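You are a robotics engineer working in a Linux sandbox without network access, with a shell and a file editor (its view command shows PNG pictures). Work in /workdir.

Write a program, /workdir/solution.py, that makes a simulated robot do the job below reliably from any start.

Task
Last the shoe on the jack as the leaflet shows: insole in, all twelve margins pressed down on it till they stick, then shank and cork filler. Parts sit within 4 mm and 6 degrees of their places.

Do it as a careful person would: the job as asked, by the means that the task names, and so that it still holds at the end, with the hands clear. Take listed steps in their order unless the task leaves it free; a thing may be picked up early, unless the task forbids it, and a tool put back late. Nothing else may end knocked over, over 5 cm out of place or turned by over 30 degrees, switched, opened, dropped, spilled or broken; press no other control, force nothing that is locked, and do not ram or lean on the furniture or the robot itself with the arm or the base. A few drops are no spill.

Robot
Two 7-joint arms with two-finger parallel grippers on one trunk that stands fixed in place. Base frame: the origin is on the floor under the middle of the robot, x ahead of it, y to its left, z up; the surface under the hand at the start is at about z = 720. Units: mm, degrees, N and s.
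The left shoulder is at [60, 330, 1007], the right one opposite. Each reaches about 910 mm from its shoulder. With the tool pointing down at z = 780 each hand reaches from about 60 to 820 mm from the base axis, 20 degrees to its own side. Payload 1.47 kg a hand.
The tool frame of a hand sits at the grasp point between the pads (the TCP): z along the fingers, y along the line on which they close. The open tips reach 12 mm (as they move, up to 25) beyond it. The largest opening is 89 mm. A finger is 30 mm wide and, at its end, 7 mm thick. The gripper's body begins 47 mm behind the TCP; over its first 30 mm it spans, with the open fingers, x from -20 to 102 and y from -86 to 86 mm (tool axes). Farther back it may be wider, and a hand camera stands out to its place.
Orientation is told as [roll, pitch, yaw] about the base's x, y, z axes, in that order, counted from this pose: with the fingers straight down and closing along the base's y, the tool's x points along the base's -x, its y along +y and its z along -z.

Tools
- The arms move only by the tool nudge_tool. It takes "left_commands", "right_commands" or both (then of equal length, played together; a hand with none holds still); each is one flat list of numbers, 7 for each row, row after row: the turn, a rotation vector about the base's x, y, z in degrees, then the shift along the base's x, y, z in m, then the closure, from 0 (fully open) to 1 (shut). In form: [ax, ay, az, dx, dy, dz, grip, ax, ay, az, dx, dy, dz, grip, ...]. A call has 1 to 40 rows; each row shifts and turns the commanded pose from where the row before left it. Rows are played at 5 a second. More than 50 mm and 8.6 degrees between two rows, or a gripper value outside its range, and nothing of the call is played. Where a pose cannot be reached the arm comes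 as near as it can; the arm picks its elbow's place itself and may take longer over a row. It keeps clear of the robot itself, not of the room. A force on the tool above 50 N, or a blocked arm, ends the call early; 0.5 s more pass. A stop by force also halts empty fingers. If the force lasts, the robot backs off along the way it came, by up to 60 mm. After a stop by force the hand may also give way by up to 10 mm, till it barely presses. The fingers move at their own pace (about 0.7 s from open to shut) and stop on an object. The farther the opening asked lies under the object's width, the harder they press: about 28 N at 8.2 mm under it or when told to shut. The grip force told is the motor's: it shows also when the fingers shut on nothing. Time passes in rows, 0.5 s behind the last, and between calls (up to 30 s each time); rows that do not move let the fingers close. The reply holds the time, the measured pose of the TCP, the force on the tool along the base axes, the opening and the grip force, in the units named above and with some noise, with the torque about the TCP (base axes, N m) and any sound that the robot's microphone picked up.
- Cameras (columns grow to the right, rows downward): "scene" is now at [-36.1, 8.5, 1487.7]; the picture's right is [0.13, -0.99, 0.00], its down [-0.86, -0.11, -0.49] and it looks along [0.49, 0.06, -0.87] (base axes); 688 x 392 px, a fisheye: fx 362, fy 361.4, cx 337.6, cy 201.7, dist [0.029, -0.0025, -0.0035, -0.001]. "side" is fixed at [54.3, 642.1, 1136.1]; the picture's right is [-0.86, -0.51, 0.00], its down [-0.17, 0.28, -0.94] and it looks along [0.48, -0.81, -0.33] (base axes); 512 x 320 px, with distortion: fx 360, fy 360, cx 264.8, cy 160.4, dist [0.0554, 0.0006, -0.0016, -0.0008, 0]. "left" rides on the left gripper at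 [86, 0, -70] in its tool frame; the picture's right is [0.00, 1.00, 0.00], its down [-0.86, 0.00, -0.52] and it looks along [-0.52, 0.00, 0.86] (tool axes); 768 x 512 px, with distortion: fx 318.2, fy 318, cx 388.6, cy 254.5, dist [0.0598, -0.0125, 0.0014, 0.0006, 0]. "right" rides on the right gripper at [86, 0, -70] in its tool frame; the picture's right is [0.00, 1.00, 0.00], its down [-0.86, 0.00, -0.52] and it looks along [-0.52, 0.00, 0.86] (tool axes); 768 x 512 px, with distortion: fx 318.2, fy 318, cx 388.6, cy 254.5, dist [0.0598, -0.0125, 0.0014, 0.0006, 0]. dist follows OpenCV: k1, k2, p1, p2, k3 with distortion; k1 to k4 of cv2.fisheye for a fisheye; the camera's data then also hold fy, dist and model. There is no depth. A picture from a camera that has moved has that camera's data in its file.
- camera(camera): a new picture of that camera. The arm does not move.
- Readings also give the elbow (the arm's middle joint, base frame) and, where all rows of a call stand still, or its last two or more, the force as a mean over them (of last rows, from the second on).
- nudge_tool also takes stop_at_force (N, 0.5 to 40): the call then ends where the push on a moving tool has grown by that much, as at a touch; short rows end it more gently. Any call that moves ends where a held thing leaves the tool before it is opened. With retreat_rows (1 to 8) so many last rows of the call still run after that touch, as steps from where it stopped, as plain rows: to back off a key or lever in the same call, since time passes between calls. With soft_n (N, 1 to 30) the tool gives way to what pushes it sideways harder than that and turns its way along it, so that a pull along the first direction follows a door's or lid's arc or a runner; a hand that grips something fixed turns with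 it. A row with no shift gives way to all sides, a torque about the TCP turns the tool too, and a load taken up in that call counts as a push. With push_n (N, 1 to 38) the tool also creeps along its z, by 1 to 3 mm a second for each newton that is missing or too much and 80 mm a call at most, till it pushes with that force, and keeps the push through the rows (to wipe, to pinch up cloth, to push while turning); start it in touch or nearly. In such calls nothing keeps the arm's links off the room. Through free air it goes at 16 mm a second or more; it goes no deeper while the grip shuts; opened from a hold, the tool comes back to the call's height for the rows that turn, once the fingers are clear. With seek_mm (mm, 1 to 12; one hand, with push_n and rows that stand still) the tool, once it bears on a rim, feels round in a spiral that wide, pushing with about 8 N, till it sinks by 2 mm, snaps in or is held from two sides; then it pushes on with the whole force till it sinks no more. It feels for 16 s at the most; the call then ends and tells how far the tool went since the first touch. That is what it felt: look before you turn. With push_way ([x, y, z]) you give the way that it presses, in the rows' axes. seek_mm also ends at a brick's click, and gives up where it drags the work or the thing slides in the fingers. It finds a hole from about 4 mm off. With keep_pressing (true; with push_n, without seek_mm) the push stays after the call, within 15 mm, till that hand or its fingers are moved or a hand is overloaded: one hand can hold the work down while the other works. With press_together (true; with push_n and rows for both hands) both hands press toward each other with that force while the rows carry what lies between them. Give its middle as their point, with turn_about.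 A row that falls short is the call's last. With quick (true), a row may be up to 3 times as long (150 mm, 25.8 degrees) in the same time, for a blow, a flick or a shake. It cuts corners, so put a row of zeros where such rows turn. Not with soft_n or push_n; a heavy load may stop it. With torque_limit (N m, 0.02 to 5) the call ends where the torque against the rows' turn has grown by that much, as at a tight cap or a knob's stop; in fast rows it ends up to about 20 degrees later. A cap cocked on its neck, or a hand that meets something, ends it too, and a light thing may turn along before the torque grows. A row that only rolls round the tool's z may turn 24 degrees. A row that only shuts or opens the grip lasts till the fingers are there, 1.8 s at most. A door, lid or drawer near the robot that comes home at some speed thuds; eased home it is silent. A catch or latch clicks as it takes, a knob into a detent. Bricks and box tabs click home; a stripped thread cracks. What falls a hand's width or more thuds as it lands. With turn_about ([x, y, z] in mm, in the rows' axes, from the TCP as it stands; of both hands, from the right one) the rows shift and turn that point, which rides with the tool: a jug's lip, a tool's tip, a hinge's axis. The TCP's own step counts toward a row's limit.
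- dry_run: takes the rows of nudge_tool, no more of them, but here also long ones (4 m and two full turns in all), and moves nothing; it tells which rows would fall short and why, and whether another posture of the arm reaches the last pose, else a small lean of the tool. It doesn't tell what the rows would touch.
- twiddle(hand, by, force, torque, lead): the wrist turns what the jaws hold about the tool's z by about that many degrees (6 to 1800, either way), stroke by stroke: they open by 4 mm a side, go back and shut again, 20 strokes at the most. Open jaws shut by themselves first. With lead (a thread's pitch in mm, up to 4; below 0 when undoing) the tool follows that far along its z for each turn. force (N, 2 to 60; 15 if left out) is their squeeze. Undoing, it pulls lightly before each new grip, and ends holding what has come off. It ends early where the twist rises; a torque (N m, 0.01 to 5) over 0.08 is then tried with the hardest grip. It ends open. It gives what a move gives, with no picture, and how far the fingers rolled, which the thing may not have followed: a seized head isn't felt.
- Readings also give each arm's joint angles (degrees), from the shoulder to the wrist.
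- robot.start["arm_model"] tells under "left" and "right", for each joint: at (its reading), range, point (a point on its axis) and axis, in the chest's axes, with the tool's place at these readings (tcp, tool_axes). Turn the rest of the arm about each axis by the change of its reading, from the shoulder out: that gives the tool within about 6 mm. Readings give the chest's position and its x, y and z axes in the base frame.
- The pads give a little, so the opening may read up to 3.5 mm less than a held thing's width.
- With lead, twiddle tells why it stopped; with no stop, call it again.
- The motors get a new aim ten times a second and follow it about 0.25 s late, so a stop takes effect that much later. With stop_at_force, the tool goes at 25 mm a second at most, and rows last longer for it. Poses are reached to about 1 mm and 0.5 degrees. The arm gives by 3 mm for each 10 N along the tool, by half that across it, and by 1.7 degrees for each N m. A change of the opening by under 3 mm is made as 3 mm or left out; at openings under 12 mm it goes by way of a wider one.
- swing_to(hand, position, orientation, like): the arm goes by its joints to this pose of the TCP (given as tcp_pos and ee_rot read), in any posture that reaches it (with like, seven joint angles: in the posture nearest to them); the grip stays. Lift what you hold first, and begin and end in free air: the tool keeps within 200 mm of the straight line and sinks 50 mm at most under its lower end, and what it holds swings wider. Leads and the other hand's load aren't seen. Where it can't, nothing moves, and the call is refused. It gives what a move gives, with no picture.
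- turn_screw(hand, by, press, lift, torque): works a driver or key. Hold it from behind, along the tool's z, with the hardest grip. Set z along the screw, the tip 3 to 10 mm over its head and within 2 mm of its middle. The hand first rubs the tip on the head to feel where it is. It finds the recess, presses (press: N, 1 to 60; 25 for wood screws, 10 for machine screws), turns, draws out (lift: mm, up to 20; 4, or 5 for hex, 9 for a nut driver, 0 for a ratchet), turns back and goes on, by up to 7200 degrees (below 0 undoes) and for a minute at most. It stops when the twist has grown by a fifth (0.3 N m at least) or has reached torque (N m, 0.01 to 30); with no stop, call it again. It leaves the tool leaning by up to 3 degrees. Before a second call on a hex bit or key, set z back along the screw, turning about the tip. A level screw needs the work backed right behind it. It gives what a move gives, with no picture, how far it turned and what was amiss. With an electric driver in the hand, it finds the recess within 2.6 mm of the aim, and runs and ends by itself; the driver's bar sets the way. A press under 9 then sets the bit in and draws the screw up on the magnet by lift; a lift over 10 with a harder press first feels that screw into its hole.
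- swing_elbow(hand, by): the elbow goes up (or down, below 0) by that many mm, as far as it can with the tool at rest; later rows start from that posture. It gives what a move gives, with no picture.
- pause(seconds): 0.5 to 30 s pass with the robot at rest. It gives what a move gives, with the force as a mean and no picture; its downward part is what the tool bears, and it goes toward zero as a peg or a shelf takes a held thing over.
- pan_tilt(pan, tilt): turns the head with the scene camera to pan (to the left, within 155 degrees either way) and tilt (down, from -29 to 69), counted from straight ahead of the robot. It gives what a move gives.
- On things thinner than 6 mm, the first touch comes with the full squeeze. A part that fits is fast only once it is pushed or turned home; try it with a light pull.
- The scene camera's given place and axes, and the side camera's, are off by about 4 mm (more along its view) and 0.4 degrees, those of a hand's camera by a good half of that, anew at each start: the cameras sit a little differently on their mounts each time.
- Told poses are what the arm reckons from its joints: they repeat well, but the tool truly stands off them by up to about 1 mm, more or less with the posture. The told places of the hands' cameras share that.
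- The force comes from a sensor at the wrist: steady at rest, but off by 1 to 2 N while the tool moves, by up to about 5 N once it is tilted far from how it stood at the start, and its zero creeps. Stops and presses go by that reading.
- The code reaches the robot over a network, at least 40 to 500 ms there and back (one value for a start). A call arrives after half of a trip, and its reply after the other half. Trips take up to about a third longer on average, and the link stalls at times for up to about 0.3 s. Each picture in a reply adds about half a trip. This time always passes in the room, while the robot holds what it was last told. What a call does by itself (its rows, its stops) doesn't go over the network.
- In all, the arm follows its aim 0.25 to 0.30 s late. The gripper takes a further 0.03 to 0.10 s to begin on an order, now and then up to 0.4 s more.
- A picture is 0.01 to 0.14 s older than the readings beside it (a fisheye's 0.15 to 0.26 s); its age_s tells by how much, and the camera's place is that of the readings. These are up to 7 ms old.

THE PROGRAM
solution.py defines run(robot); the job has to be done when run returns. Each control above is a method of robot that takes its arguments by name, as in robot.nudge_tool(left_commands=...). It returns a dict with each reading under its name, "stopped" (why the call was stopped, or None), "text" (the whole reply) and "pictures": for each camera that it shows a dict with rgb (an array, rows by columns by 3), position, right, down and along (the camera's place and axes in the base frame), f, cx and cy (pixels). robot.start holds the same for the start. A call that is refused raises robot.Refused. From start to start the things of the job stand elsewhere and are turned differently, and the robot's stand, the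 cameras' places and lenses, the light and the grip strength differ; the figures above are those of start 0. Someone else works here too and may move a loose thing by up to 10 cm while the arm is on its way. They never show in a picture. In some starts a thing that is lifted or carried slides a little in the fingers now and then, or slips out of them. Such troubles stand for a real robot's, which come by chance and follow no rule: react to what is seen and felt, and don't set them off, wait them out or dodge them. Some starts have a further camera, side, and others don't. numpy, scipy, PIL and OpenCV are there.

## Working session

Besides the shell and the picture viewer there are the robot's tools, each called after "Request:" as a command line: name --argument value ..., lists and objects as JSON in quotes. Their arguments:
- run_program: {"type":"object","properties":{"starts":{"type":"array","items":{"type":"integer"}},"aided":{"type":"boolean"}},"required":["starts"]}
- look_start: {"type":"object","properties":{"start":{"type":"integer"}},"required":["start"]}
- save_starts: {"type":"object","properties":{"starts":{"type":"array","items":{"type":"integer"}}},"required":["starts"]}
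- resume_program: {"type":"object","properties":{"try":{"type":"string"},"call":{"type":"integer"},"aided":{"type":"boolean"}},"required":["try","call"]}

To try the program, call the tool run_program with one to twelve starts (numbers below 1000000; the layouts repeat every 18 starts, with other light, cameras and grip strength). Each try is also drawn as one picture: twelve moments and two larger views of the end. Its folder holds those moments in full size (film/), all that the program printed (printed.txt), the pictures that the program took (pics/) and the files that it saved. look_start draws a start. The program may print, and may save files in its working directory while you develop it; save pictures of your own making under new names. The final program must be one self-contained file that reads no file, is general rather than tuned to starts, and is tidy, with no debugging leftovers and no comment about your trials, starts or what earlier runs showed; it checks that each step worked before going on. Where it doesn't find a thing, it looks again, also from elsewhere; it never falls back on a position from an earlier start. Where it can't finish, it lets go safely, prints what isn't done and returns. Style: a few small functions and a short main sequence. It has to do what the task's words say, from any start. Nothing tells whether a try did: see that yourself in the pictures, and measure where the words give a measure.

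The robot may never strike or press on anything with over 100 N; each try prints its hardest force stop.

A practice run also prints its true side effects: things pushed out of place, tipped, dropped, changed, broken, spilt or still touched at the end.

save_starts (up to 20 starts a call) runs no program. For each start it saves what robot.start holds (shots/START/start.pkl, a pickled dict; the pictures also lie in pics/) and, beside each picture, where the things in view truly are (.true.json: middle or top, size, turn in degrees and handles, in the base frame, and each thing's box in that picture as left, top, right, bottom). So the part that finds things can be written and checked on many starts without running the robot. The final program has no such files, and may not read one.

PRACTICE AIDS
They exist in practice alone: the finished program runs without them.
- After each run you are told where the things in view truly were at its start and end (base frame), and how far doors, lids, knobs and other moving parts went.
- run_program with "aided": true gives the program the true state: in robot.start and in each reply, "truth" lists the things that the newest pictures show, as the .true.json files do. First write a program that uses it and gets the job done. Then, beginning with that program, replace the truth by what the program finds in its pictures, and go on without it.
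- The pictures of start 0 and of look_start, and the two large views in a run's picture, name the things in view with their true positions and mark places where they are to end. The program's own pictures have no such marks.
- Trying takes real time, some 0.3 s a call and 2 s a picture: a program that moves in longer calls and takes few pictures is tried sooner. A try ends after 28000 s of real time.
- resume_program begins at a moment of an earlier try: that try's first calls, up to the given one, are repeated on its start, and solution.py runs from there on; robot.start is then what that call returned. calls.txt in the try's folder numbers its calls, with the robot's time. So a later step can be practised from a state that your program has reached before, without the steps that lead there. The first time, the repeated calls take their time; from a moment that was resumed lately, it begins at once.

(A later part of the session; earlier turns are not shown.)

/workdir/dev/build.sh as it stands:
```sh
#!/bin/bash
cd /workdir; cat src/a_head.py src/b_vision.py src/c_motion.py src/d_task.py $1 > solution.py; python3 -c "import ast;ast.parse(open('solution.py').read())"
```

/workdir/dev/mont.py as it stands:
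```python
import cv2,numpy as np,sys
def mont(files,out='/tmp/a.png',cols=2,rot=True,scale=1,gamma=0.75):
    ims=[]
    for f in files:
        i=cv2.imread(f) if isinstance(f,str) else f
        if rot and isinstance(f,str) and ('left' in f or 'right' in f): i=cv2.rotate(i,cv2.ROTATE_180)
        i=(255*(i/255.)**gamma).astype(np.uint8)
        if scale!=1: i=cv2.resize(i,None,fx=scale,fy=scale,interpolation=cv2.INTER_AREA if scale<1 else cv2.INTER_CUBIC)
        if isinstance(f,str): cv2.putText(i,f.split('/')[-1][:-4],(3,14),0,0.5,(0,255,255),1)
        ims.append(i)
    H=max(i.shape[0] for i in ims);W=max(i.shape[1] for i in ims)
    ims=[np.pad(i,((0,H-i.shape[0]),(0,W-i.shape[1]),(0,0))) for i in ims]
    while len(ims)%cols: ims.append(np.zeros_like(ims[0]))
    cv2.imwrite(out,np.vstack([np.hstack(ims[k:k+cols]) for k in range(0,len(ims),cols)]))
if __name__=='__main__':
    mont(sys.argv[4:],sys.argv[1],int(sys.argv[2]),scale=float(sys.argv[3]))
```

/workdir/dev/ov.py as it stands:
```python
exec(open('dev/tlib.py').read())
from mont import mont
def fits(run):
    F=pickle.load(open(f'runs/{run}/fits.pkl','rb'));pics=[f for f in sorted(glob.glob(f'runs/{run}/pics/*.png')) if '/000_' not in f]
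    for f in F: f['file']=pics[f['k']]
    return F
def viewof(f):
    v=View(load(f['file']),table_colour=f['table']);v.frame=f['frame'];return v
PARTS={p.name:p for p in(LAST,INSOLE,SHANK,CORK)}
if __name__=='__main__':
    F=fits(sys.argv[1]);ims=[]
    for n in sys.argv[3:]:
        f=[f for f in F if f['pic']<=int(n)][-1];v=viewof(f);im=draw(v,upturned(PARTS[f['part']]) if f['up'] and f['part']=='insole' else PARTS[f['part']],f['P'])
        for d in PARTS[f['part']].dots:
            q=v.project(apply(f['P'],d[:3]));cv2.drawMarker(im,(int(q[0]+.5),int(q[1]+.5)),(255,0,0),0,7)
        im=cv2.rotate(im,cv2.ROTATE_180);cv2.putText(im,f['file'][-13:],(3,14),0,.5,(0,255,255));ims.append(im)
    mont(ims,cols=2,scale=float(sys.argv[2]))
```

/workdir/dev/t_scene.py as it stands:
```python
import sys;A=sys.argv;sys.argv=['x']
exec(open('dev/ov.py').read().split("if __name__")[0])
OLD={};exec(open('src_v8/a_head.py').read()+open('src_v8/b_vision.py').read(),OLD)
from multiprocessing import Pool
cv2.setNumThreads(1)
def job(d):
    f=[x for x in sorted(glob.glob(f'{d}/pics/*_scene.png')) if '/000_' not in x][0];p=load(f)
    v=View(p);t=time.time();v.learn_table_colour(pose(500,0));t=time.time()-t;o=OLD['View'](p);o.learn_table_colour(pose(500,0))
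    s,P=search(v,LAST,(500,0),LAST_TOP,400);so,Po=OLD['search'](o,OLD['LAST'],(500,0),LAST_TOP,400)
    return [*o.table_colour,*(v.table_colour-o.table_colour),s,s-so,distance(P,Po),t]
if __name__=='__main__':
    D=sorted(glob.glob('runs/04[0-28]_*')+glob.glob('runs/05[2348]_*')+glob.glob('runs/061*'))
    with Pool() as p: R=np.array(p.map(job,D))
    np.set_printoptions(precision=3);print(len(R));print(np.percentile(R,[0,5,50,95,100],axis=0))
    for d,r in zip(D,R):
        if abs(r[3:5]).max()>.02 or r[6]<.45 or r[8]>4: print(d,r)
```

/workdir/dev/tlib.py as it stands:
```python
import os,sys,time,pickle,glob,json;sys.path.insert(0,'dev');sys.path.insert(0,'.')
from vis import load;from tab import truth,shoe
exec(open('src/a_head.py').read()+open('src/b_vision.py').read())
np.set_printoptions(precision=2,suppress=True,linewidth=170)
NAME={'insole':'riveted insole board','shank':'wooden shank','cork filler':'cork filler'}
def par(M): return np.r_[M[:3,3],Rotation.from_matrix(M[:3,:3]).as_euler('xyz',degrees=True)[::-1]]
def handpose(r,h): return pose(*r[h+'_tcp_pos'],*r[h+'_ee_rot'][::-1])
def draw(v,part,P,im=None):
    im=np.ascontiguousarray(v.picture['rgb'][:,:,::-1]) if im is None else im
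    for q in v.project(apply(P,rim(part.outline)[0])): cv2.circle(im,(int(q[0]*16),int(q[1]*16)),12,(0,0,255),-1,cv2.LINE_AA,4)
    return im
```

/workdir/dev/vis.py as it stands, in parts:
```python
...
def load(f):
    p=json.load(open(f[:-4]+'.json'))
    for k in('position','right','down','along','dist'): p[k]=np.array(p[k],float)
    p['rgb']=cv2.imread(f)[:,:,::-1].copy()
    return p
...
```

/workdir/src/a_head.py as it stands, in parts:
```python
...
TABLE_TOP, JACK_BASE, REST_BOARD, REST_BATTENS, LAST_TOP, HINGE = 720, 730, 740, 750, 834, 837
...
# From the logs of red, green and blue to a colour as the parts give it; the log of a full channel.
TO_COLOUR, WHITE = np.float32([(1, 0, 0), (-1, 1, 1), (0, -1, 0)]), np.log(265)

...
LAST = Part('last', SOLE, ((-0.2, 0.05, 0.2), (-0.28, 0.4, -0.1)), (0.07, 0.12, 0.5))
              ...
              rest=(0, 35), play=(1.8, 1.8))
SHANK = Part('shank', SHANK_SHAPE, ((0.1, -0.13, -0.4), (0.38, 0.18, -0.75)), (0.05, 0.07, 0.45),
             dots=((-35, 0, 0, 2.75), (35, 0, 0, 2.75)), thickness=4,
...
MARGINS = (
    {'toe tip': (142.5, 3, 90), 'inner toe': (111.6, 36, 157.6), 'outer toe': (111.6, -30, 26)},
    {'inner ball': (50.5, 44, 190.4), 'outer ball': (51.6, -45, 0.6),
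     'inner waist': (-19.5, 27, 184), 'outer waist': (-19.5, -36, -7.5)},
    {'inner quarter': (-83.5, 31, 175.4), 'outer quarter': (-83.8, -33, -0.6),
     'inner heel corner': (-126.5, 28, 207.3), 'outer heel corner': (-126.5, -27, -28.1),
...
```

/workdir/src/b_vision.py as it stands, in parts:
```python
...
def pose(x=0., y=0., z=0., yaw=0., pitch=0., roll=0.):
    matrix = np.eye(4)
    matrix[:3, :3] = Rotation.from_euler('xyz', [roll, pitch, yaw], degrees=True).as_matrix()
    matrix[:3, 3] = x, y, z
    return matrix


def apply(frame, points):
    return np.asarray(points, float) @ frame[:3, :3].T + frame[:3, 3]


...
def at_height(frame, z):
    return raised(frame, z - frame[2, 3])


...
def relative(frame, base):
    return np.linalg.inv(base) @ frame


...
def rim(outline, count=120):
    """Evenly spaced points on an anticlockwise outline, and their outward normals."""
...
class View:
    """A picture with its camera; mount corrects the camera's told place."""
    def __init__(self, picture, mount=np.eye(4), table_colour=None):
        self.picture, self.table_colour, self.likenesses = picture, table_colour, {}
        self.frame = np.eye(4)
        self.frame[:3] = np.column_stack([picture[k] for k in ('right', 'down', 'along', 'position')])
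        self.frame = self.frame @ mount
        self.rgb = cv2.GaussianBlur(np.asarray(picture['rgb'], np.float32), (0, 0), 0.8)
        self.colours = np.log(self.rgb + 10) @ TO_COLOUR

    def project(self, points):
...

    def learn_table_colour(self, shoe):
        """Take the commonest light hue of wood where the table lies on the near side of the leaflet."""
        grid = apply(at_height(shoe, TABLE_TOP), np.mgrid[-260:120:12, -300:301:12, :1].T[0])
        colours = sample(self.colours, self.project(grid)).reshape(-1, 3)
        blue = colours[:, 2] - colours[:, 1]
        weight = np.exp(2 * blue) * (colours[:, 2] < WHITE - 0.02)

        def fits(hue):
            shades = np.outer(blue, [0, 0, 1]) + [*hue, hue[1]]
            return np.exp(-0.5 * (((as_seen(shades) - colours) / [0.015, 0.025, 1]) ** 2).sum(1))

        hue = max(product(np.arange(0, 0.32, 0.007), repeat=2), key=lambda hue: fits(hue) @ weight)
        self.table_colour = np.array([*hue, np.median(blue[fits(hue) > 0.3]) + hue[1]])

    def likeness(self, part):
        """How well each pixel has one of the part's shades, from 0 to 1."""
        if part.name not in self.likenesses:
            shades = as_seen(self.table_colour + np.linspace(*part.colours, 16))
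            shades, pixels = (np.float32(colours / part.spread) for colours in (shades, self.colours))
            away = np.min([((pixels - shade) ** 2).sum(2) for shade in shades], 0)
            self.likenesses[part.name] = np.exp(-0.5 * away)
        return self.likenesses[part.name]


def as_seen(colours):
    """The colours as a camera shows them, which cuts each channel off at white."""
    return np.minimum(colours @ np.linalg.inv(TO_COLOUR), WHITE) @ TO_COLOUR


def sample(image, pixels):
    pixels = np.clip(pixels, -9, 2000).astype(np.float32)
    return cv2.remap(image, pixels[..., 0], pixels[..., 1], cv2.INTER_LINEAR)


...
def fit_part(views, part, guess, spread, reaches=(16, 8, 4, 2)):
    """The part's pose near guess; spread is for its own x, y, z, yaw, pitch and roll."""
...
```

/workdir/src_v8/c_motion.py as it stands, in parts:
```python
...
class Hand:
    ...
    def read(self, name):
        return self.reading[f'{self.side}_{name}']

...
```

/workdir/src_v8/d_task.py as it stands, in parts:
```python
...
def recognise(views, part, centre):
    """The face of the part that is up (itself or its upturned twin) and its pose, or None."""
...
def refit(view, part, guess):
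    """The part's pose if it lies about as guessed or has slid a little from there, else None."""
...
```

View /tmp/a.png

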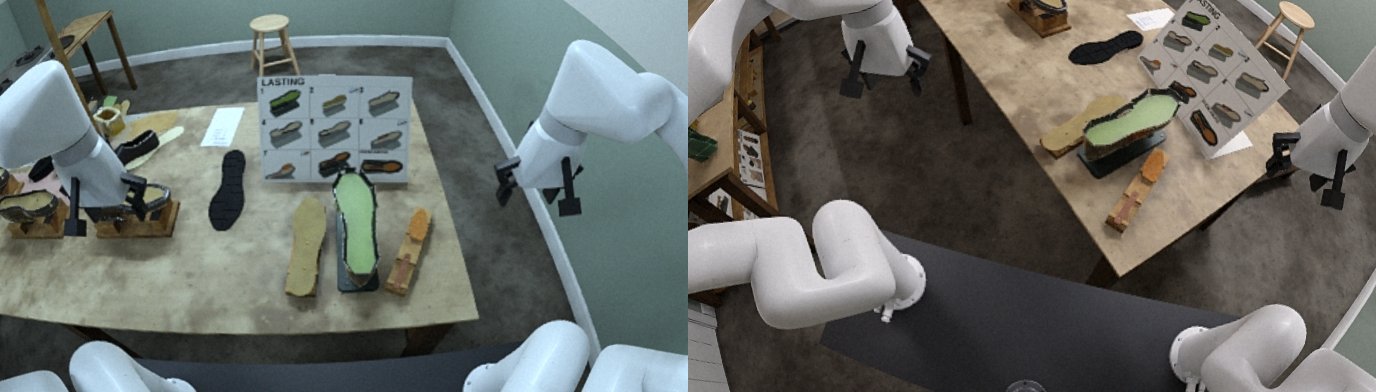

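```bash
cd /workdir; python3 - <<'E'
p='src/b_vision.py';s=open(p).read()
s=s.replace('''        """Take the commonest light hue of wood where the table lies on the near side of the leaflet."""''','''        """Take the commonest light hue where the table lies on the near side of the leaflet."""''')
s=s.replace('''        hue = max(product(np.arange(0, 0.32, 0.007), repeat=2), key=lambda hue: fits(hue) @ weight)
        self.table_colour = np.array([*hue, np.median(blue[fits(hue) > 0.3]) + hue[1]])
''','''        hue = max(colours[:, :2], key=lambda hue: fits(hue) @ weight)
        greens = blue[fits(hue) > 0.3] + hue[1]
        self.table_colour = np.array([*hue, np.median(greens[greens > np.quantile(greens, 0.9) - 0.4])])
''')
open(p,'w').write(s)
E
cat > dev/t_tab3.py <<'E'
import numpy as np,pickle,sys
exec(open('src/a_head.py').read()+open('src/b_vision.py').read())
C=pickle.load(open('/tmp/tab.pkl','rb'));np.set_printoptions(precision=3,suppress=True,linewidth=200)
def fn(l):
    global sample
    sample=lambda *a:l@TO_COLOUR
    v=View.__new__(View);v.colours=None;v.project=lambda g:None;v.learn_table_colour(pose());return v.table_colour
for G in(0,235,255,275,300):
    R=np.array([fn(l)-t for g,t,l in C if g==G]);print(G,*np.percentile(R,[0,10,50,90,100],axis=0).T)
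print(*[fn(l) for g,t,l in C if g==-1])
E
python3 dev/t_tab3.py;  python3 dev/t_scene.py
```

```text
0 [-0.005 -0.003 -0.001  0.001  0.002] [-0.007 -0.004 -0.001  0.001  0.005] [-0.015 -0.012 -0.003  0.018  0.057]
235 [0.002 0.006 0.012 0.022 0.029] [-0.002  0.001  0.005  0.01   0.016] [-0.033 -0.02  -0.003  0.016  0.068]
255 [0.003 0.012 0.023 0.035 0.046] [-0.003  0.003  0.013  0.029  0.048] [-0.013 -0.     0.013  0.041  0.06 ]
275 [0.005 0.018 0.028 0.04  0.054] [-0.023  0.002  0.019  0.036  0.054] [-0.028 -0.008  0.007  0.024  0.037]
300 [-0.088  0.02   0.031  0.044  0.054] [-0.122  0.     0.02   0.039  0.049] [-0.124 -0.051 -0.028 -0.     0.025]
[0.185 0.217 5.624] [0.191 0.238 5.708] [0.179 0.217 5.622] [0.198 0.223 5.631]
72
[[-0.043  0.094  4.845 -0.005 -0.01  -0.037  0.669 -0.02   0.     0.282]
 [ 0.064  0.105  4.884 -0.004 -0.007 -0.02   0.733 -0.017  0.     0.337]
 [ 0.105  0.162  5.038 -0.001 -0.001 -0.01   0.799 -0.004  0.     0.512]
 [ 0.163  0.214  5.22   0.002  0.003  0.011  0.834  0.003  0.     0.636]
 [ 0.175  0.249  5.296  0.004  0.007  0.019  0.84   0.006  0.     0.738]]
```

```bash
cd /workdir; cat > dev/t_gain.py <<'E'
import sys;A=sys.argv;sys.argv=['x']
exec(open('dev/ov.py').read().split("if __name__")[0])
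from multiprocessing import Pool
from collections import defaultdict
cv2.setNumThreads(1)
def module(d):
    M={};exec(''.join(open(f'{d}/{n}.py').read() for n in('a_head','b_vision','c_motion','d_task')),M);return M
MODS=dict(old=module('src_v8'),new=module('src'))
def gained(p,k): return {**p,'rgb':np.clip(p['rgb']*np.float32(k),0,254.5)}
CASES=[c.split(':') for c in A[1].split(',')]
def job(run):
    F=fits(run);out=[];pics=[f for f in sorted(glob.glob(f'runs/{run}/pics/*.png')) if '/000_' not in f]
    for name,G in CASES:
        M=MODS[name];G=int(G);P={p.name:p for p in(M['LAST'],M['INSOLE'],M['SHANK'],M['CORK'])}
        for side in('right','left'):
            Fs=[f for f in F if side in f['file']];L=[f for f in Fs if f['part']=='last'][0]
            k=G/(np.exp(L['table'][2])-10) if G else 1
            v=M['View'](gained(load([x for x in pics if side in x][0]),k));v.learn_table_colour(L['P']);tc=v.table_colour
            told=View(load(L['file'])).frame;mount=relative(L['frame'],told)
            view=lambda file:M['View'](gained(load(file),k),mount,tc)
            def note(ctx,Q,f,share): out.append(((name,G,f['part'],ctx),[*(par(relative(Q,f['P']))[:4] if Q is not None else [99]*4),share],run,f['pic']))
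            s,g=M['search'](view(pics[L['k']-1]),P['last'],L['P'][:2,3]+5,LAST_TOP,60);note('search',g,L,s)
            Q,s=M['fit_part']([view(L['file'])],P['last'],g,(4,4,.01,3,.01,.01));note('fit',Q,L,s)
            done=set()
            for f in Fs:
                if f['part']=='last' or f['pic'] in done: continue
                done.add(f['pic']);part=P[f['part']];f=max([x for x in Fs if x['pic']==f['pic'] and not x['up']],key=lambda x:x['share'],default=None);first=[x for x in Fs if x['pic']==f['pic']][0]
                if f['share']<.5: continue
                if f['rivets']:
                    Q,s=M['fit_part']([view(f['file'])],part._replace(outline=None),f['guess'],*f['args']);note('rivets',Q,f,s)
                elif len(f['frames'])>1:
                    V=[view(pics[f['k']-1]),view(f['file'])];r=M['recognise'](V,part,f['P'][:2,3]+10)
                    note('recog',r[1] if r and r[0] is part else None,f,M['fit_part'](V,part,r[1],(6,6,8,4,6,10),(2,))[1] if r else 0)
                else:
                    dz=f['frame'][2,3]-f['P'][2,3];ctx='inhand' if dz<105 else 'hover' if f['P'][2,3]<800 else 'inspect'
                    v=view(f['file']);Q=M['refit'](v,part,first['guess']);note(ctx,Q,f,M['fit_part']([v],part,Q,(3,3,2,3,2,2),(2,))[1] if Q is not None else 0)
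            if side=='right':
                r=[f for f in Fs if f['rivets']][0];before=max(f['k'] for f in F if f['k']<r['k'])
                files=[x for x in pics[before+1:r['k']] if side in x]
                patch=np.array([[(a,i,3) for a in range(-6,7,2)] for i in range(8,13)])
                if len(files)==3:
                    for gi,file in enumerate(files):
                        v=view(file);like=v.likeness(P['insole'])
                        for gj,g in enumerate(MARGINS):
                            if gj in(gi,gi+1):
                                for n,m in g.items():
                                    px=v.project(apply(M['hinge_frame'](L['P'],m),patch))
                                    if px[...,1].min()>5: out.append(((name,G,'margin','down' if gj==gi else 'up'),[0,0,0,0,sample(like,px).mean()],run,n))
    return out
if __name__=='__main__':
    RUNS=[d[5:] for d in sorted(glob.glob('runs/042_*')+glob.glob('runs/052_*')+glob.glob('runs/041_*'))][::int(A[2])]
    D=defaultdict(list);ALL=[]
    with Pool() as p:
        for o in p.map(job,RUNS,chunksize=1):
            for k,r,*w in o: D[k].append(r);ALL.append((k,r,*w))
    pickle.dump(ALL,open('/tmp/gain.pkl','wb'))
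    for key in sorted({k[2:] for k in D}):
        s=''
        for n,G in CASES:
            v=np.array(D[(n,int(G),*key)]);e=np.hypot(*v[:,:2].T)
            s+=' | %s%s %d/%d/%d %.1f sh %.2f %.2f %.2f'%(n,G,(e>1).sum(),(e>2).sum(),(e>4).sum(),np.median(e),*np.percentile(v[:,4],[0,50,100]))
        print('%-19s %3d'%(' '.join(key),len(v)),s)
E
time python3 dev/t_gain.py old:0,new:0,old:270,new:270 2
```

```text
Still running in the background as job /tmp/bash_jobs.1000/8a203954ffca (pid 12647).
```

```bash
cat /tmp/bash_jobs.1000/8a203954ffca/stdout /tmp/bash_jobs.1000/8a203954ffca/stderr
```

```text
cork filler hover    12  | old0 0/0/0 0.0 sh 0.93 0.97 0.99 | new0 0/0/0 0.0 sh 0.93 0.97 0.98 | old270 3/1/0 0.6 sh 0.57 0.74 0.95 | new270 0/0/0 0.2 sh 0.88 0.96 0.97
cork filler inhand   48  | old0 1/0/0 0.0 sh 0.82 0.92 0.97 | new0 1/0/0 0.0 sh 0.82 0.92 0.97 | old270 31/8/2 1.2 sh 0.40 0.72 0.97 | new270 1/0/0 0.2 sh 0.81 0.89 0.97
cork filler inspect  19  | old0 0/0/0 0.0 sh 0.97 0.98 0.99 | new0 0/0/0 0.0 sh 0.97 0.98 0.99 | old270 10/3/2 1.2 sh 0.00 0.49 0.89 | new270 0/0/0 0.2 sh 0.79 0.88 0.93
cork filler recog    16  | old0 0/0/0 0.0 sh 0.95 1.00 1.00 | new0 0/0/0 0.0 sh 0.95 1.00 1.00 | old270 15/15/14 140.0 sh 0.00 0.52 0.92 | new270 1/0/0 0.5 sh 0.82 0.96 0.98
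insole hover         12  | old0 0/0/0 0.0 sh 0.88 0.93 0.98 | new0 0/0/0 0.0 sh 0.88 0.91 0.98 | old270 10/7/5 3.5 sh 0.00 0.41 0.63 | new270 0/0/0 0.1 sh 0.86 0.91 0.96
insole inhand        47  | old0 0/0/0 0.0 sh 0.69 0.85 0.91 | new0 0/0/0 0.0 sh 0.69 0.85 0.92 | old270 42/36/33 140.0 sh 0.00 0.00 0.56 | new270 0/0/0 0.1 sh 0.61 0.84 0.93
insole inspect       12  | old0 0/0/0 0.0 sh 0.69 0.80 0.88 | new0 0/0/0 0.0 sh 0.69 0.80 0.85 | old270 10/7/7 75.4 sh 0.00 0.19 0.70 | new270 0/0/0 0.1 sh 0.68 0.77 0.83
insole recog         19  | old0 0/0/0 0.0 sh 0.91 0.96 0.98 | new0 0/0/0 0.0 sh 0.91 0.96 0.98 | old270 11/11/11 140.0 sh 0.00 0.00 0.96 | new270 0/0/0 0.1 sh 0.88 0.94 0.98
insole rivets        12  | old0 0/0/0 0.0 sh 0.58 0.71 0.88 | new0 0/0/0 0.0 sh 0.58 0.71 0.88 | old270 10/2/1 1.5 sh 0.00 0.44 0.54 | new270 0/0/0 0.1 sh 0.58 0.71 0.92
last fit             24  | old0 0/0/0 0.0 sh 0.58 0.71 0.78 | new0 0/0/0 0.1 sh 0.60 0.72 0.80 | old270 19/16/16 24.8 sh 0.00 0.11 0.46 | new270 0/0/0 0.2 sh 0.59 0.74 0.78
last search          24  | old0 24/0/0 1.4 sh 0.55 0.79 0.83 | new0 24/0/0 1.4 sh 0.55 0.79 0.82 | old270 24/16/16 21.7 sh 0.01 0.02 0.10 | new270 24/5/1 1.4 sh 0.56 0.69 0.72
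margin down         132  | old0 0/0/0 0.0 sh 0.00 0.00 0.00 | new0 0/0/0 0.0 sh 0.00 0.00 0.00 | old270 0/0/0 0.0 sh 0.00 0.00 0.01 | new270 0/0/0 0.0 sh 0.00 0.00 0.00
margin up            22  | old0 0/0/0 0.0 sh 0.84 0.95 0.98 | new0 0/0/0 0.0 sh 0.83 0.94 0.98 | old270 0/0/0 0.0 sh 0.00 0.09 0.79 | new270 0/0/0 0.0 sh 0.67 0.80 0.94
shank hover          12  | old0 0/0/0 0.0 sh 0.94 0.96 0.99 | new0 0/0/0 0.0 sh 0.94 0.96 0.99 | old270 4/4/1 0.6 sh 0.49 0.91 0.97 | new270 0/0/0 0.1 sh 0.74 0.96 0.97
shank inhand         48  | old0 0/0/0 0.0 sh 0.64 0.77 0.92 | new0 0/0/0 0.0 sh 0.62 0.78 0.91 | old270 26/12/8 1.1 sh 0.00 0.56 0.79 | new270 0/0/0 0.2 sh 0.57 0.78 0.87
shank inspect        12  | old0 0/0/0 0.0 sh 0.91 0.94 0.97 | new0 0/0/0 0.0 sh 0.91 0.94 0.97 | old270 1/0/0 0.1 sh 0.61 0.90 0.97 | new270 0/0/0 0.1 sh 0.60 0.92 0.97
shank recog          12  | old0 0/0/0 0.0 sh 0.93 0.95 0.99 | new0 0/0/0 0.0 sh 0.92 0.95 0.99 | old270 6/6/4 1.2 sh 0.56 0.79 0.95 | new270 3/2/1 0.1 sh 0.58 0.90 0.96

real	19m31.901s
user	36m47.602s
sys	0m11.098s
```

```bash
cd /workdir; bash dev/build.sh dev/hook.py; cp -r src src_v9
```

```text
(no output)
```

Request:
run_program --starts '[100012,30013]'

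```text
start 100012: the program ran to its end; ended at 542 s after 323 calls; force stops 0; side effects: none; picture: runs/062_start100012/film.png
truly, at the start (base frame, mm): riveted insole board middle [496.0, 140.0, 754.0], turned 27.0 degrees; wooden shank middle [529.0, -75.0, 752.0], turned -21.0 degrees; cork filler middle [666.0, -129.0, 752.0], turned -21.0 degrees; jack shoe inner heel corner margin middle [434.0, 56.0, 847.0], turned to 102.0 degrees (shut 0.0, open 102.0); jack shoe heel back margin middle [416.0, 25.0, 847.0], turned to 102.0 degrees (shut 0.0, open 102.0); jack shoe inner quarter margin middle [479.0, 60.0, 847.0], turned to 102.0 degrees (shut 0.0, open 102.0); jack shoe outer heel corner margin middle [434.0, -5.0, 847.0], turned to 102.0 degrees (shut 0.0, open 102.0); jack shoe outer quarter margin middle [478.0, -11.0, 846.0], turned to 102.0 degrees (shut 0.0, open 102.0); jack shoe outer ball margin middle [614.0, -24.0, 848.0], turned to 102.0 degrees (shut 0.0, open 102.0); jack shoe inner waist margin middle [543.0, 58.0, 848.0], turned to 102.0 degrees (shut 0.0, open 102.0); jack shoe outer waist margin middle [543.0, -15.0, 847.0], turned to 102.0 degrees (shut 0.0, open 102.0); filler rest middle [603.0, -104.0, 735.0], turned -21.0 degrees; jack shoe outer toe margin middle [675.0, -8.0, 847.0], turned to 102.0 degrees (shut 0.0, open 102.0); jack shoe inner ball margin middle [612.0, 72.0, 849.0], turned to 102.0 degrees (shut 0.0, open 102.0); jack shoe toe tip margin middle [708.0, 28.0, 846.0], turned to 102.0 degrees (shut 0.0, open 102.0); insole rest middle [496.0, 141.0, 735.0], turned 27.0 degrees
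truly, at the end (base frame, mm): riveted insole board middle [561.0, 24.0, 838.0], turned -1.0 degrees; wooden shank middle [523.0, 23.0, 839.0], turned -1.0 degrees; cork filler middle [635.0, 25.0, 839.0], turned 1.0 degrees; jack shoe inner heel corner margin middle [441.0, 43.0, 839.0], turned to 0.5 degrees (shut 0.0, open 102.0); jack shoe inner quarter margin middle [478.0, 46.0, 839.0], turned to 0.5 degrees (shut 0.0, open 102.0); jack shoe heel back margin middle [430.0, 25.0, 839.0], turned to 0.5 degrees (shut 0.0, open 102.0); jack shoe outer heel corner margin middle [441.0, 7.0, 839.0], turned to 0.5 degrees (shut 0.0, open 102.0); insole rest middle [496.0, 141.0, 735.0], turned 27.0 degrees; jack shoe inner waist margin middle [544.0, 43.0, 839.0], turned to 0.5 degrees (shut 0.0, open 102.0); jack shoe outer quarter margin middle [479.0, 2.0, 839.0], turned to 0.5 degrees (shut 0.0, open 102.0)
truly, parts that move: jack shoe inner heel corner margin turns from 0 (shut) to 102 (open) degrees: 102 at the start, -0 to 102 on the way, 0.5 at the end; jack shoe heel back margin turns from 0 (shut) to 102 (open) degrees: 102 at the start, -0 to 102 on the way, 0.5 at the end; jack shoe inner quarter margin turns from 0 (shut) to 102 (open) degrees: 102 at the start, -0 to 102 on the way, 0.5 at the end; jack shoe outer heel corner margin turns from 0 (shut) to 102 (open) degrees: 102 at the start, -0 to 102 on the way, 0.5 at the end; jack shoe outer quarter margin turns from 0 (shut) to 102 (open) degrees: 102 at the start, -0 to 102 on the way, 0.5 at the end; jack shoe outer ball margin turns from 0 (shut) to 102 (open) degrees: 102 at the start, -0 to 102 on the way, 0.5 at the end; jack shoe inner waist margin turns from 0 (shut) to 102 (open) degrees: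 102 at the start, -0 to 108.8 on the way, 0.5 at the end; jack shoe outer waist margin turns from 0 (shut) to 102 (open) degrees: 102 at the start, -0 to 104.2 on the way, 0.5 at the end
[] j4 42.7 j7 175.4

start 30013: the program ran to its end; ended at 409 s after 256 calls; force stops 0; side effects: none; picture: runs/062_start30013/film.png
truly, at the start (base frame, mm): riveted insole board middle [731.0, 107.0, 754.0], turned -30.0 degrees; wooden shank middle [475.0, -101.0, 752.0], turned -16.0 degrees; cork filler middle [616.0, -143.0, 752.0], turned -16.0 degrees; jack shoe outer waist margin middle [585.0, -41.0, 847.0], turned to 102.0 degrees (shut 0.0, open 102.0); jack shoe outer ball margin middle [629.0, -98.0, 848.0], turned to 102.0 degrees (shut 0.0, open 102.0); jack shoe heel back margin middle [524.0, 77.0, 847.0], turned to 102.0 degrees (shut 0.0, open 102.0); jack shoe outer quarter margin middle [543.0, 7.0, 846.0], turned to 102.0 degrees (shut 0.0, open 102.0); jack shoe outer heel corner margin middle [515.0, 43.0, 847.0], turned to 102.0 degrees (shut 0.0, open 102.0); jack shoe inner heel corner margin middle [558.0, 86.0, 847.0], turned to 102.0 degrees (shut 0.0, open 102.0); jack shoe outer toe margin middle [684.0, -130.0, 847.0], turned to 102.0 degrees (shut 0.0, open 102.0); jack shoe inner quarter margin middle [593.0, 57.0, 847.0], turned to 102.0 degrees (shut 0.0, open 102.0); jack shoe inner waist margin middle [637.0, 10.0, 848.0], turned to 102.0 degrees (shut 0.0, open 102.0); filler rest middle [552.0, -124.0, 735.0], turned -16.0 degrees; jack shoe toe tip margin middle [732.0, -128.0, 846.0], turned to 102.0 degrees (shut 0.0, open 102.0); jack shoe inner ball margin middle [696.0, -29.0, 849.0], turned to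 102.0 degrees (shut 0.0, open 102.0); jack shoe inner toe margin middle [735.0, -79.0, 847.0], turned to 102.0 degrees (shut 0.0, open 102.0)
truly, at the end (base frame, mm): riveted insole board middle [627.0, -27.0, 838.0], turned -45.0 degrees; wooden shank middle [600.0, -2.0, 839.0], turned -45.0 degrees; cork filler middle [678.0, -76.0, 840.0], turned -45.0 degrees; jack shoe heel back margin middle [534.0, 67.0, 839.0], turned to 0.5 degrees (shut 0.0, open 102.0); jack shoe inner heel corner margin middle [554.0, 72.0, 839.0], turned to 0.5 degrees (shut 0.0, open 102.0); jack shoe outer heel corner margin middle [528.0, 46.0, 839.0], turned to 0.5 degrees (shut 0.0, open 102.0); filler rest middle [533.0, -136.0, 735.0], turned -15.0 degrees
truly, parts that move: jack shoe outer waist margin turns from 0 (shut) to 102 (open) degrees: 102 at the start, -0 to 102 on the way, 0.5 at the end; jack shoe outer ball margin turns from 0 (shut) to 102 (open) degrees: 102 at the start, -0 to 102 on the way, 0.6 at the end; jack shoe heel back margin turns from 0 (shut) to 102 (open) degrees: 102 at the start, -0 to 102 on the way, 0.5 at the end; jack shoe outer quarter margin turns from 0 (shut) to 102 (open) degrees: 102 at the start, -0 to 102 on the way, 0.5 at the end; jack shoe outer heel corner margin turns from 0 (shut) to 102 (open) degrees: 102 at the start, -0 to 104.1 on the way, 0.5 at the end; jack shoe inner heel corner margin turns from 0 (shut) to 102 (open) degrees: 102 at the start, -0 to 102 on the way, 0.5 at the end; jack shoe outer toe margin turns from 0 (shut) to 102 (open) degrees: 102 at the start, -0 to 102 on the way, 0.5 at the end; jack shoe inner quarter margin turns from 0 (shut) to 102 (open) degrees: 102 at the start, -0 to 102 on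 the way, 0.5 at the end
[] j4 40.4 j7 175.6
```

```bash
cd /workdir; grep -vE " t [0-9]|STATE|rub" runs/062_start100012/log.txt | awk '/ fit /{f=$0; if($3=="last")print; next} /refit/{split(f,a,"share"); print $0, "sh" a[2]; next} {print}' | cut -c1-150; echo; grep -E "cork" runs/062_start30013/log.txt | grep -E "refit|settle" | tail -8
```

```text
8 mount [ 0.7  0.3 -2.2  0.1  0.3  0.1] 1.0
14 fit last [562.1  24.6 834.    0.1   0.    0. ] share 0.70 
19 mount [ 1.  -0.2  0.2  0.2  0.2  0.1] 0.87
25 fit last [561.5  24.8 834.   -0.2   0.    0. ] share 0.66 
34 recognise insole up [495.  140.  751.2  27.4  -0.2  -0.2] shares 0.97 0.45 2 
35 plan left -26 0 shift [ 0. 20.] at [-66.8 115.   27.6] clear -2.7 
48 recognise insole up [496.1 148.7 751.9  26.6   0.    0.1] shares 0.96 0.38 2 
49 plan left -26 0 shift [ 0. 10.] at [-65.7 123.7  26.8] clear 5.8 
62 recognise insole up [496.8 152.1 751.6  26.5  -0.1   0.2] shares 0.98 0.38 2 
63 plan left -26 0 shift [5. 5.] at [-65.  127.1  26.6] clear 9.2 
76 recognise insole up [498.9 154.1 751.3  26.5  -0.2   0.1] shares 0.97 0.38 2 
77 plan left -26 0 shift None at [-62.9 129.1  26.6] clear 11.5 
80 refit insole [ 0.2 -0.1  0.6 -0.1  0.2 -0. ] sh 0.95 
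85 refit insole [ 0.9 -0.4 -0.3 -0.3 -0.   0.3] sh 0.86 
87 refit insole [ 0.1 -0.2  0.1  0.  -0.1  0.1] sh 0.83 
87 took insole w 55.6 [ 26.3   5.4 -12.4   3.1  -0.4   0.7]
90 refit insole [-0.7  0.3 -0.2  0.   0.  -0.3] sh 0.85 
92 refit insole [ 0.4 -0.4  0.6 -0.1  0.2  0.2] sh 0.82 
95 put insole True place [562.2  24.8 837.4  -0.2   0.    0. ]
98 refit insole [-0.6 -0.5 -5.6 -0.4 -1.2  0.4] sh 0.80 
98 settle insole [-0.6 -0.5 -5.6 -0.4 -1.2  0.4]
127 standing [] {}
154 standing [] {}
187 standing [] {}
190 rivets [-1.9 -0.3  3.4 -1.  -0.   0. ]
199 recognise shank up [527.9 -76.  753.3 -21.5   1.7  19.7] shares 0.82 0.00 8 
200 plan right 0 0 shift None at [ -33.3 -100.9  -21.3] clear 8.0 
203 refit shank [-0.   0.6  0.1  0.8 -1.3 -6.1] sh 0.93 
209 refit shank [ 0.8 -0.5 -1.  -0.1 -0.6 -1.6] sh 0.71 
211 refit shank [-1.   0.5  1.1  0.1 -0.4 -4.9] sh 0.76 
211 took shank w 16.0 [ -0.4  -0.2 -13.6   0.1  -0.9   7. ]
214 refit shank [ 0.2  0.3 -0.1  0.4  0.5 -2.2] sh 0.66 
216 refit shank [ 0.1  0.   0.2 -0.3  0.4 -2.1] sh 0.69 
219 put shank True place [523.1  22.2 841.4  -0.8   0.    0. ]
227 refit shank [ 0.3 -0.3  1.2 -0.2 -2.8 -0.3] sh 0.60 
227 settle shank [ 0.3 -0.3  1.2 -0.2 -2.8 -0.3]
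233 recognise shank None  shares 0.28 0.00 2 
242 recognise shank up [523.6  22.  841.3  -1.2  -1.9  -7.6] shares 0.73 0.00 9 
243 plan right 0 0 shift None at [-37.9  -2.9  -1. ] clear 99.0 
246 refit shank [-0.   0.4 -0.5  0.3  1.3  0.7] sh 0.69 
249 took shank w 23.1 None
255 recognise shank up [523.7  22.5 840.7  -0.8   0.2  -7.5] shares 0.99 0.00 3 
256 plan right 0 0 shift None at [-37.8  -2.4  -0.6] clear 99.0 
259 refit shank [-0.  -0.3 -0.5 -0.3 -0.3  2.1] sh 0.95 
262 took shank w 22.9 None
268 recognise shank up [524.1  21.4 838.   -1.6  -1.3  24.8] shares 0.65 0.00 9 
269 plan right 0 0 shift None at [-37.3  -3.5  -1.4] clear -26.9 stuck
283 refit shank [-0.2  0.3 -0.7  0.1  0.9 -0.1] sh 0.97 
283 settle shank [-0.2  0.3 -0.7  0.1  0.9 -0.1]
292 recognise cork filler up [ 665.6 -128.7  754.5  -20.5    0.9   -2.5] shares 0.95 0.75 2 
293 plan right -7 0 shift None at [ 104.6 -153.3  -20.4] clear 45.1 
296 refit cork filler [ 0.3 -0.1 -1.2 -0.4 -0.8  2.4] sh 0.96 
301 refit cork filler [-0.6  0.6 -1.6  0.  -1.5  0.2] sh 0.86 
303 refit cork filler [ 0.8  0.7  1.4 -0.2  0.1  0.3] sh 0.86 
303 took cork filler w 47.2 [  6.9  -0.6 -12.4  -3.1  -1.1   0.5]
306 refit cork filler [0.1 0.  0.3 0.  0.2 0.1] sh 0.92 
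308 refit cork filler [-0.2 -0.1 -0.5  0.1 -0.5 -0.2] sh 0.94 
311 put cork filler True place [634.9  25.1 841.4   0.1   0.    0. ]
320 refit cork filler [-0.2  0.9 -2.2  1.5 -2.7  0.9] sh 0.92 
320 settle cork filler [-0.2  0.9 -2.2  1.5 -2.7  0.9]

221 refit cork filler [1.  0.4 0.4 0.1 0.1 0.8]
226 refit cork filler [ 1.  -0.4 -0.5 -0.1 -0.  -1.1]
228 refit cork filler [-1.3  0.1 -0.   0.2 -1.7  0.7]
231 refit cork filler [-0.2 -1.1 -0.4 -0.2  0.1  0.1]
233 refit cork filler [-0.2  0.6  0.5  0.1 -0.3 -0.4]
244 refit cork filler [-1.   1.2  0.7  0.1  0.2  2.3]
253 refit cork filler [-1.   0.9  0.6  0.1 -0.1  2.8]
253 settle cork filler [-1.   0.9  0.6  0.1 -0.1  2.8]
```

```bash
cd /workdir; cat > dev/t_v.py <<'E'
import sys;A=sys.argv;sys.argv=['x']
exec(open('dev/ov.py').read().split("if __name__")[0])
F=fits(A[1]);ims=[]
for n in A[2:]:
    f=max([f for f in F if f['pic']==int(n)],key=lambda f:f['share']);v=viewof(f);part=PARTS[f['part']]
    q=v.project(apply(f['P'],rim(part.outline)[0]));c=q.mean(0).astype(int);x0,y0=max(c[0]-60,0),max(c[1]-150,0)
    im=draw(v,part,f['P']);L=cv2.cvtColor(np.uint8(v.likeness(part)*255),cv2.COLOR_GRAY2BGR)
    ims+=[cv2.resize(a[y0:y0+300,x0:x0+120],(264,660)) for a in(im,L)]
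    pts=apply(f['P'],np.array([[(x,4,0) for x in np.linspace(-45,45,7)]]))
    print(n,v.table_colour);print((sample(v.colours,v.project(pts))[0]-v.table_colour).T,sample(v.rgb,v.project(pts))[0].T.round())
cv2.imwrite('/tmp/a.png',np.hstack(ims))
E
python3 dev/t_v.py 062_start100012 227 283 216; cat runs/04[0-2]*/log.txt runs/05[28]*/log.txt | grep -B3 "settle insole" | grep "refit insole" | python3 -c "
import sys,numpy as np
z=[float(l.split('[')[1].split(']')[0].split()[2]) for l in sys.stdin if '[' in l];print(len(z),np.percentile(z,[0,5,50,95,100]))"
```

```text
227 [0.18 0.22 5.66]
[[ 0.23  0.2   0.11  0.11  0.06  0.06  0.04]
 [ 0.08  0.05  0.05  0.05  0.04  0.04  0.02]
 [-0.49 -0.46 -0.36 -0.37 -0.32 -0.32 -0.31]] [[254. 254. 255. 254. 255. 254. 254.]
 [165. 170. 188. 187. 198. 198. 201.]
 [119. 127. 141. 141. 150. 150. 156.]]
283 [0.18 0.22 5.66]
[[ 0.25  0.23  0.21  0.2   0.18  0.13  0.09]
 [ 0.08  0.06  0.05  0.03  0.03  0.01  0.01]
 [-0.62 -0.62 -0.52 -0.46 -0.44 -0.39 -0.35]] [[227. 224. 241. 253. 254. 255. 255.]
 [144. 144. 160. 170. 174. 183. 192.]
 [104. 107. 120. 131. 133. 144. 150.]]
216 [0.18 0.22 5.66]
[[ 0.36  0.24  0.14  0.07  0.09  0.06  0.03]
 [ 0.19  0.04 -0.06 -0.12 -0.1  -0.06 -0.06]
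 [-1.34 -1.02 -0.72 -0.75 -0.42 -0.32 -0.3 ]] [[119. 148. 183. 163. 234. 254. 252.]
 [ 65.  94. 130. 124. 177. 198. 203.]
 [ 40.  70. 110. 112. 157. 168. 172.]]
36 [-4.2   -4.125 -3.1   -2.05  -1.8  ]
```

View /tmp/a.png

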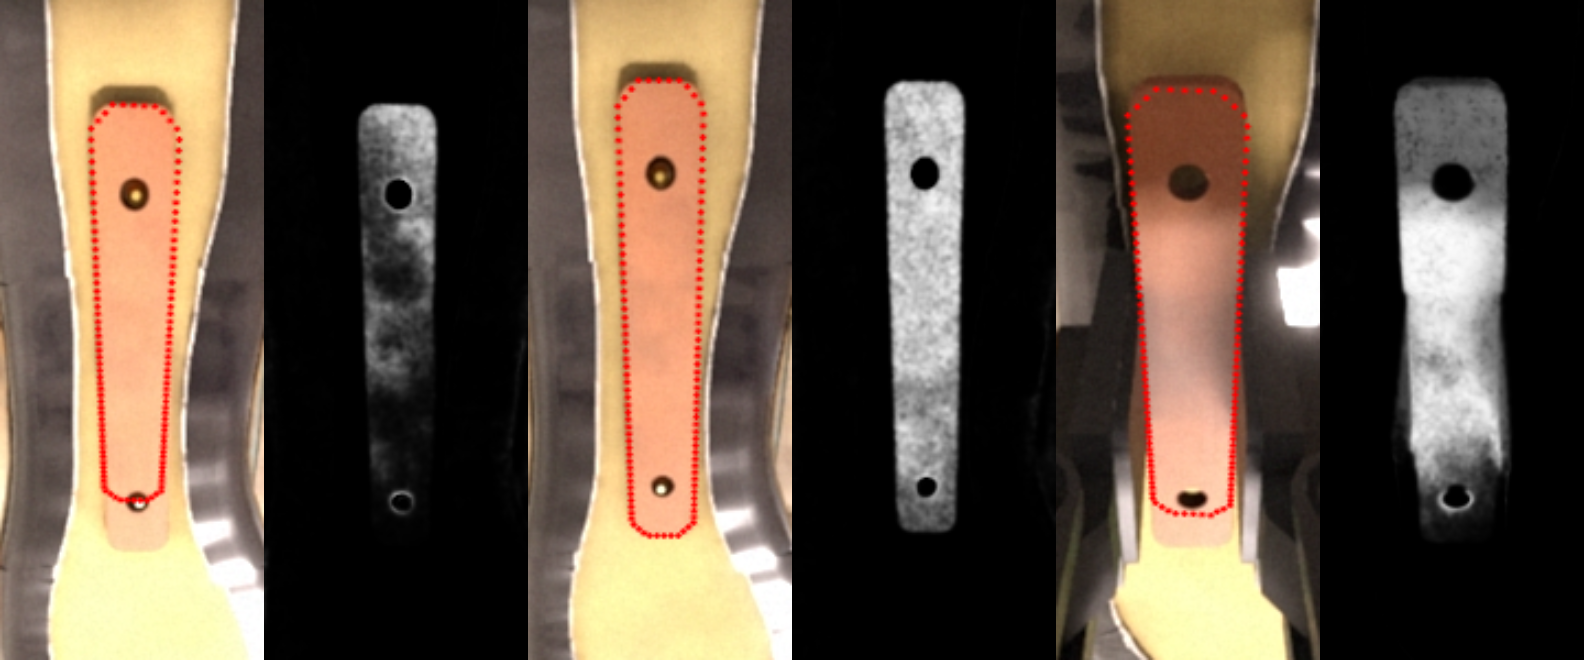

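```bash
cd /workdir; python3 - <<'E'
p='src/b_vision.py';s=open(p).read()
s=s.replace('''        self.colours = np.log(self.rgb + 10) @ TO_COLOUR
''','''        self.logs = np.log(self.rgb + 10)
''')
a=s.index('    def learn_table_colour');b=s.index('def sample(')
s=s[:a]+'''    def learn_table_colour(self, shoe):
        """Take the commonest light hue where the table lies on the near side of the leaflet."""
        grid = apply(at_height(shoe, TABLE_TOP), np.mgrid[-260:120:12, -300:301:12, :1].T[0])
        logs = sample(self.logs, self.project(grid)).reshape(-1, 3)
        weight = np.exp(2 * logs[:, 2]) * (logs[:, 1] < FULL)

        def fits(shade):
            away = (colours_of(logs, shade, brighter=1) - shade)[:, :2] / [0.015, 0.025]
            return np.exp(-0.5 * (away ** 2).sum(1))

        shade = max(logs @ TO_COLOUR, key=lambda shade: fits(shade) @ weight)
        greens = logs[fits(shade) > 0.3, 2] + shade[1]
        self.table_colour = np.r_[shade[:2], np.median(greens[greens > np.quantile(greens, 0.9) - 0.4])]

    def likeness(self, part):
        """How well each pixel has one of the part's shades, from 0 to 1."""
        if part.name not in self.likenesses:
            shades = np.float32(self.table_colour + np.linspace(*part.colours, 16))
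            weights = np.float32(part.spread) ** -2
            away = np.min([(colours_of(self.logs, shade) - shade) ** 2 @ weights for shade in shades], 0)
            self.likenesses[part.name] = np.exp(-0.5 * away)
        return self.likenesses[part.name]


def colours_of(logs, shade, brighter=0):
    """The pixels' colours; an overexposed channel may hide the shade, at most so much brighter."""
    channels = shade @ np.linalg.inv(TO_COLOUR)
    hidden = channels + np.minimum(logs[..., 2:] - channels[2], brighter)
    return np.maximum(logs, hidden * (logs > FULL)) @ TO_COLOUR


'''+s[b:]
open(p,'w').write(s)
p='src/a_head.py';s=open(p).read()
s=s.replace("TO_COLOUR, WHITE = np.float32([(1, 0, 0), (-1, 1, 1), (0, -1, 0)]), np.log(265)","TO_COLOUR, FULL = np.float32([(1, 0, 0), (-1, 1, 1), (0, -1, 0)]), np.log(260)")
s=s.replace("((0.1, -0.13, -0.4), (0.38, 0.18, -0.75)), (0.05, 0.07, 0.45)","((0.1, -0.13, -0.25), (0.38, 0.18, -0.6)), (0.05, 0.07, 0.55)")
open(p,'w').write(s)
E
sed -i 's/sample=lambda \*a:l@TO_COLOUR/sample=lambda *a:l/; s/v.colours=None/v.logs=None/' dev/t_tab3.py; python3 dev/t_tab3.py
cat > dev/t_v.py <<'E'
import sys;A=sys.argv;sys.argv=['x']
exec(''.join(open(f'src/{n}.py').read() for n in('a_head','b_vision','c_motion','d_task')))
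exec(open('dev/ov.py').read().split("if __name__")[0])
F=fits(A[1]);ims=[];pics=[f for f in sorted(glob.glob(f'runs/{A[1]}/pics/*.png')) if '/000_' not in f]
for n in sorted({f['pic'] for f in F}):
    G=[f for f in F if f['pic']==n];f=G[0];v=viewof(f);part=PARTS[f['part']]
    if 'left' in f['file'] or f['rivets'] or part is LAST: continue
    best=max(G,key=lambda f:f['share'])
    if len(f['frames'])>1:
        w=View(load(pics[f['k']-1]),table_colour=f['table']);w.frame=f['frames'][0];r=recognise([w,v],part,best['P'][:2,3]+5)
        print(n,'recog',part.name,None if r is None else (par(r[1]),round(fit_part([w,v],r[0],r[1],(6,6,8,4,6,10),(2,))[1],2)),'was %.2f'%best['share']);P=r[1] if r else best['P']
    else:
        t=time.time();v.likeness(part);t=time.time()-t
        P=refit(v,part,f['guess']);print(n,part.name,par(relative(P,f['guess'])),'%.2f was %.2f'%(fit_part([v],part,P,(3,3,2,3,2,2),(2,))[1],f['share']),'t %.2f'%t)
    if str(n) in A[2:]:
        q=v.project(apply(P,rim(part.outline)[0]));c=q.mean(0).astype(int);x0,y0=max(c[0]-60,0),max(c[1]-150,0)
        im=draw(v,part,P);L=cv2.cvtColor(np.uint8(v.likeness(part)*255),cv2.COLOR_GRAY2BGR)
        ims+=[cv2.resize(a[y0:y0+300,x0:x0+120],(200,500)) for a in(im,L)]
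cv2.imwrite('/tmp/a.png',np.hstack(ims))
E
python3 dev/t_v.py 062_start100012 199 216 227 292
```

```text
0 [-0.005 -0.003 -0.001  0.001  0.002] [-0.01  -0.005 -0.001  0.001  0.005] [-0.015 -0.012 -0.003  0.018  0.056]
235 [0.002 0.006 0.012 0.022 0.029] [-0.005 -0.     0.003  0.009  0.015] [-0.034 -0.018 -0.003  0.016  0.068]
255 [0.007 0.012 0.022 0.035 0.047] [-0.006  0.002  0.011  0.028  0.048] [-0.014 -0.002  0.012  0.035  0.059]
275 [0.007 0.016 0.028 0.039 0.057] [-0.012 -0.001  0.014  0.035  0.049] [-0.029 -0.011  0.004  0.019  0.037]
300 [-0.088  0.021  0.029  0.044  0.054] [-0.123 -0.005  0.018  0.039  0.049] [-0.278 -0.052 -0.028 -0.001  0.022]
[0.185 0.217 5.624] [0.189 0.228 5.699] [0.179 0.217 5.622] [0.171 0.218 5.626]
199 recog shank (array([528.36, -75.41, 753.87, -20.97,   0.7 ,  -2.26]), np.float64(0.92)) was 0.82
203 shank [-0.07  0.61  0.16  0.83 -1.26 -5.9 ] 0.97 was 0.93 t 0.33
209 shank [-0.22 -0.16 -0.37  0.17 -1.07 -5.99] 0.76 was 0.71 t 0.35
211 shank [-1.01  0.46  1.05  0.11 -0.39 -5.18] 0.78 was 0.76 t 0.37
214 shank [ 0.13  0.18  0.08  0.07  0.24 -3.54] 0.79 was 0.66 t 1.15
216 shank [ 0.07 -0.05  0.28 -0.45  0.24 -2.47] 0.81 was 0.69 t 0.35
227 shank [ 0.28 -0.35 -0.07 -0.4   1.79 -0.62] 0.95 was 0.60 t 1.52
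233 recog shank (array([523.42,  21.28, 842.06,  -1.  ,  -0.  ,   7.64]), np.float64(0.86)) was 0.28
242 recog shank (array([523.58,  22.23, 840.68,  -0.98,  -0.28,  -6.64]), np.float64(0.94)) was 0.73
246 shank [-0.28  0.39 -0.71  0.36  2.06  1.59] 0.95 was 0.69 t 0.37
255 recog shank (array([523.67,  22.48, 840.8 ,  -0.87,  -0.01,  -7.66]), np.float64(0.97)) was 0.99
259 shank [-0.05 -0.35 -0.51 -0.29 -0.27  2.11] 0.96 was 0.95 t 0.40
268 recog shank (array([522.93,  21.66, 841.55,  -1.21,   1.08,  -0.65]), np.float64(0.84)) was 0.65
283 shank [-0.17  0.32 -0.7   0.11  0.51 -0.29] 0.97 was 0.97 t 1.58
292 recog cork filler (array([ 665.61, -128.72,  754.49,  -20.5 ,    0.81,   -2.78]), np.float64(0.96)) was 0.95
296 cork filler [ 0.26 -0.09 -1.27 -0.38 -0.81  2.47] 0.95 was 0.96 t 0.41
301 cork filler [-0.61  0.67 -1.58  0.04 -1.41  0.21] 0.83 was 0.86 t 0.29
303 cork filler [ 0.8   0.7   1.46 -0.23  0.09  0.27] 0.85 was 0.86 t 0.61
306 cork filler [ 0.16 -0.01  0.26  0.05  0.2   0.11] 0.90 was 0.92 t 0.32
308 cork filler [-0.18 -0.16 -0.47  0.09 -0.45 -0.02] 0.94 was 0.94 t 0.30
320 cork filler [-0.21  0.86 -2.16  1.38 -2.59  1.1 ] 0.91 was 0.92 t 0.33
```

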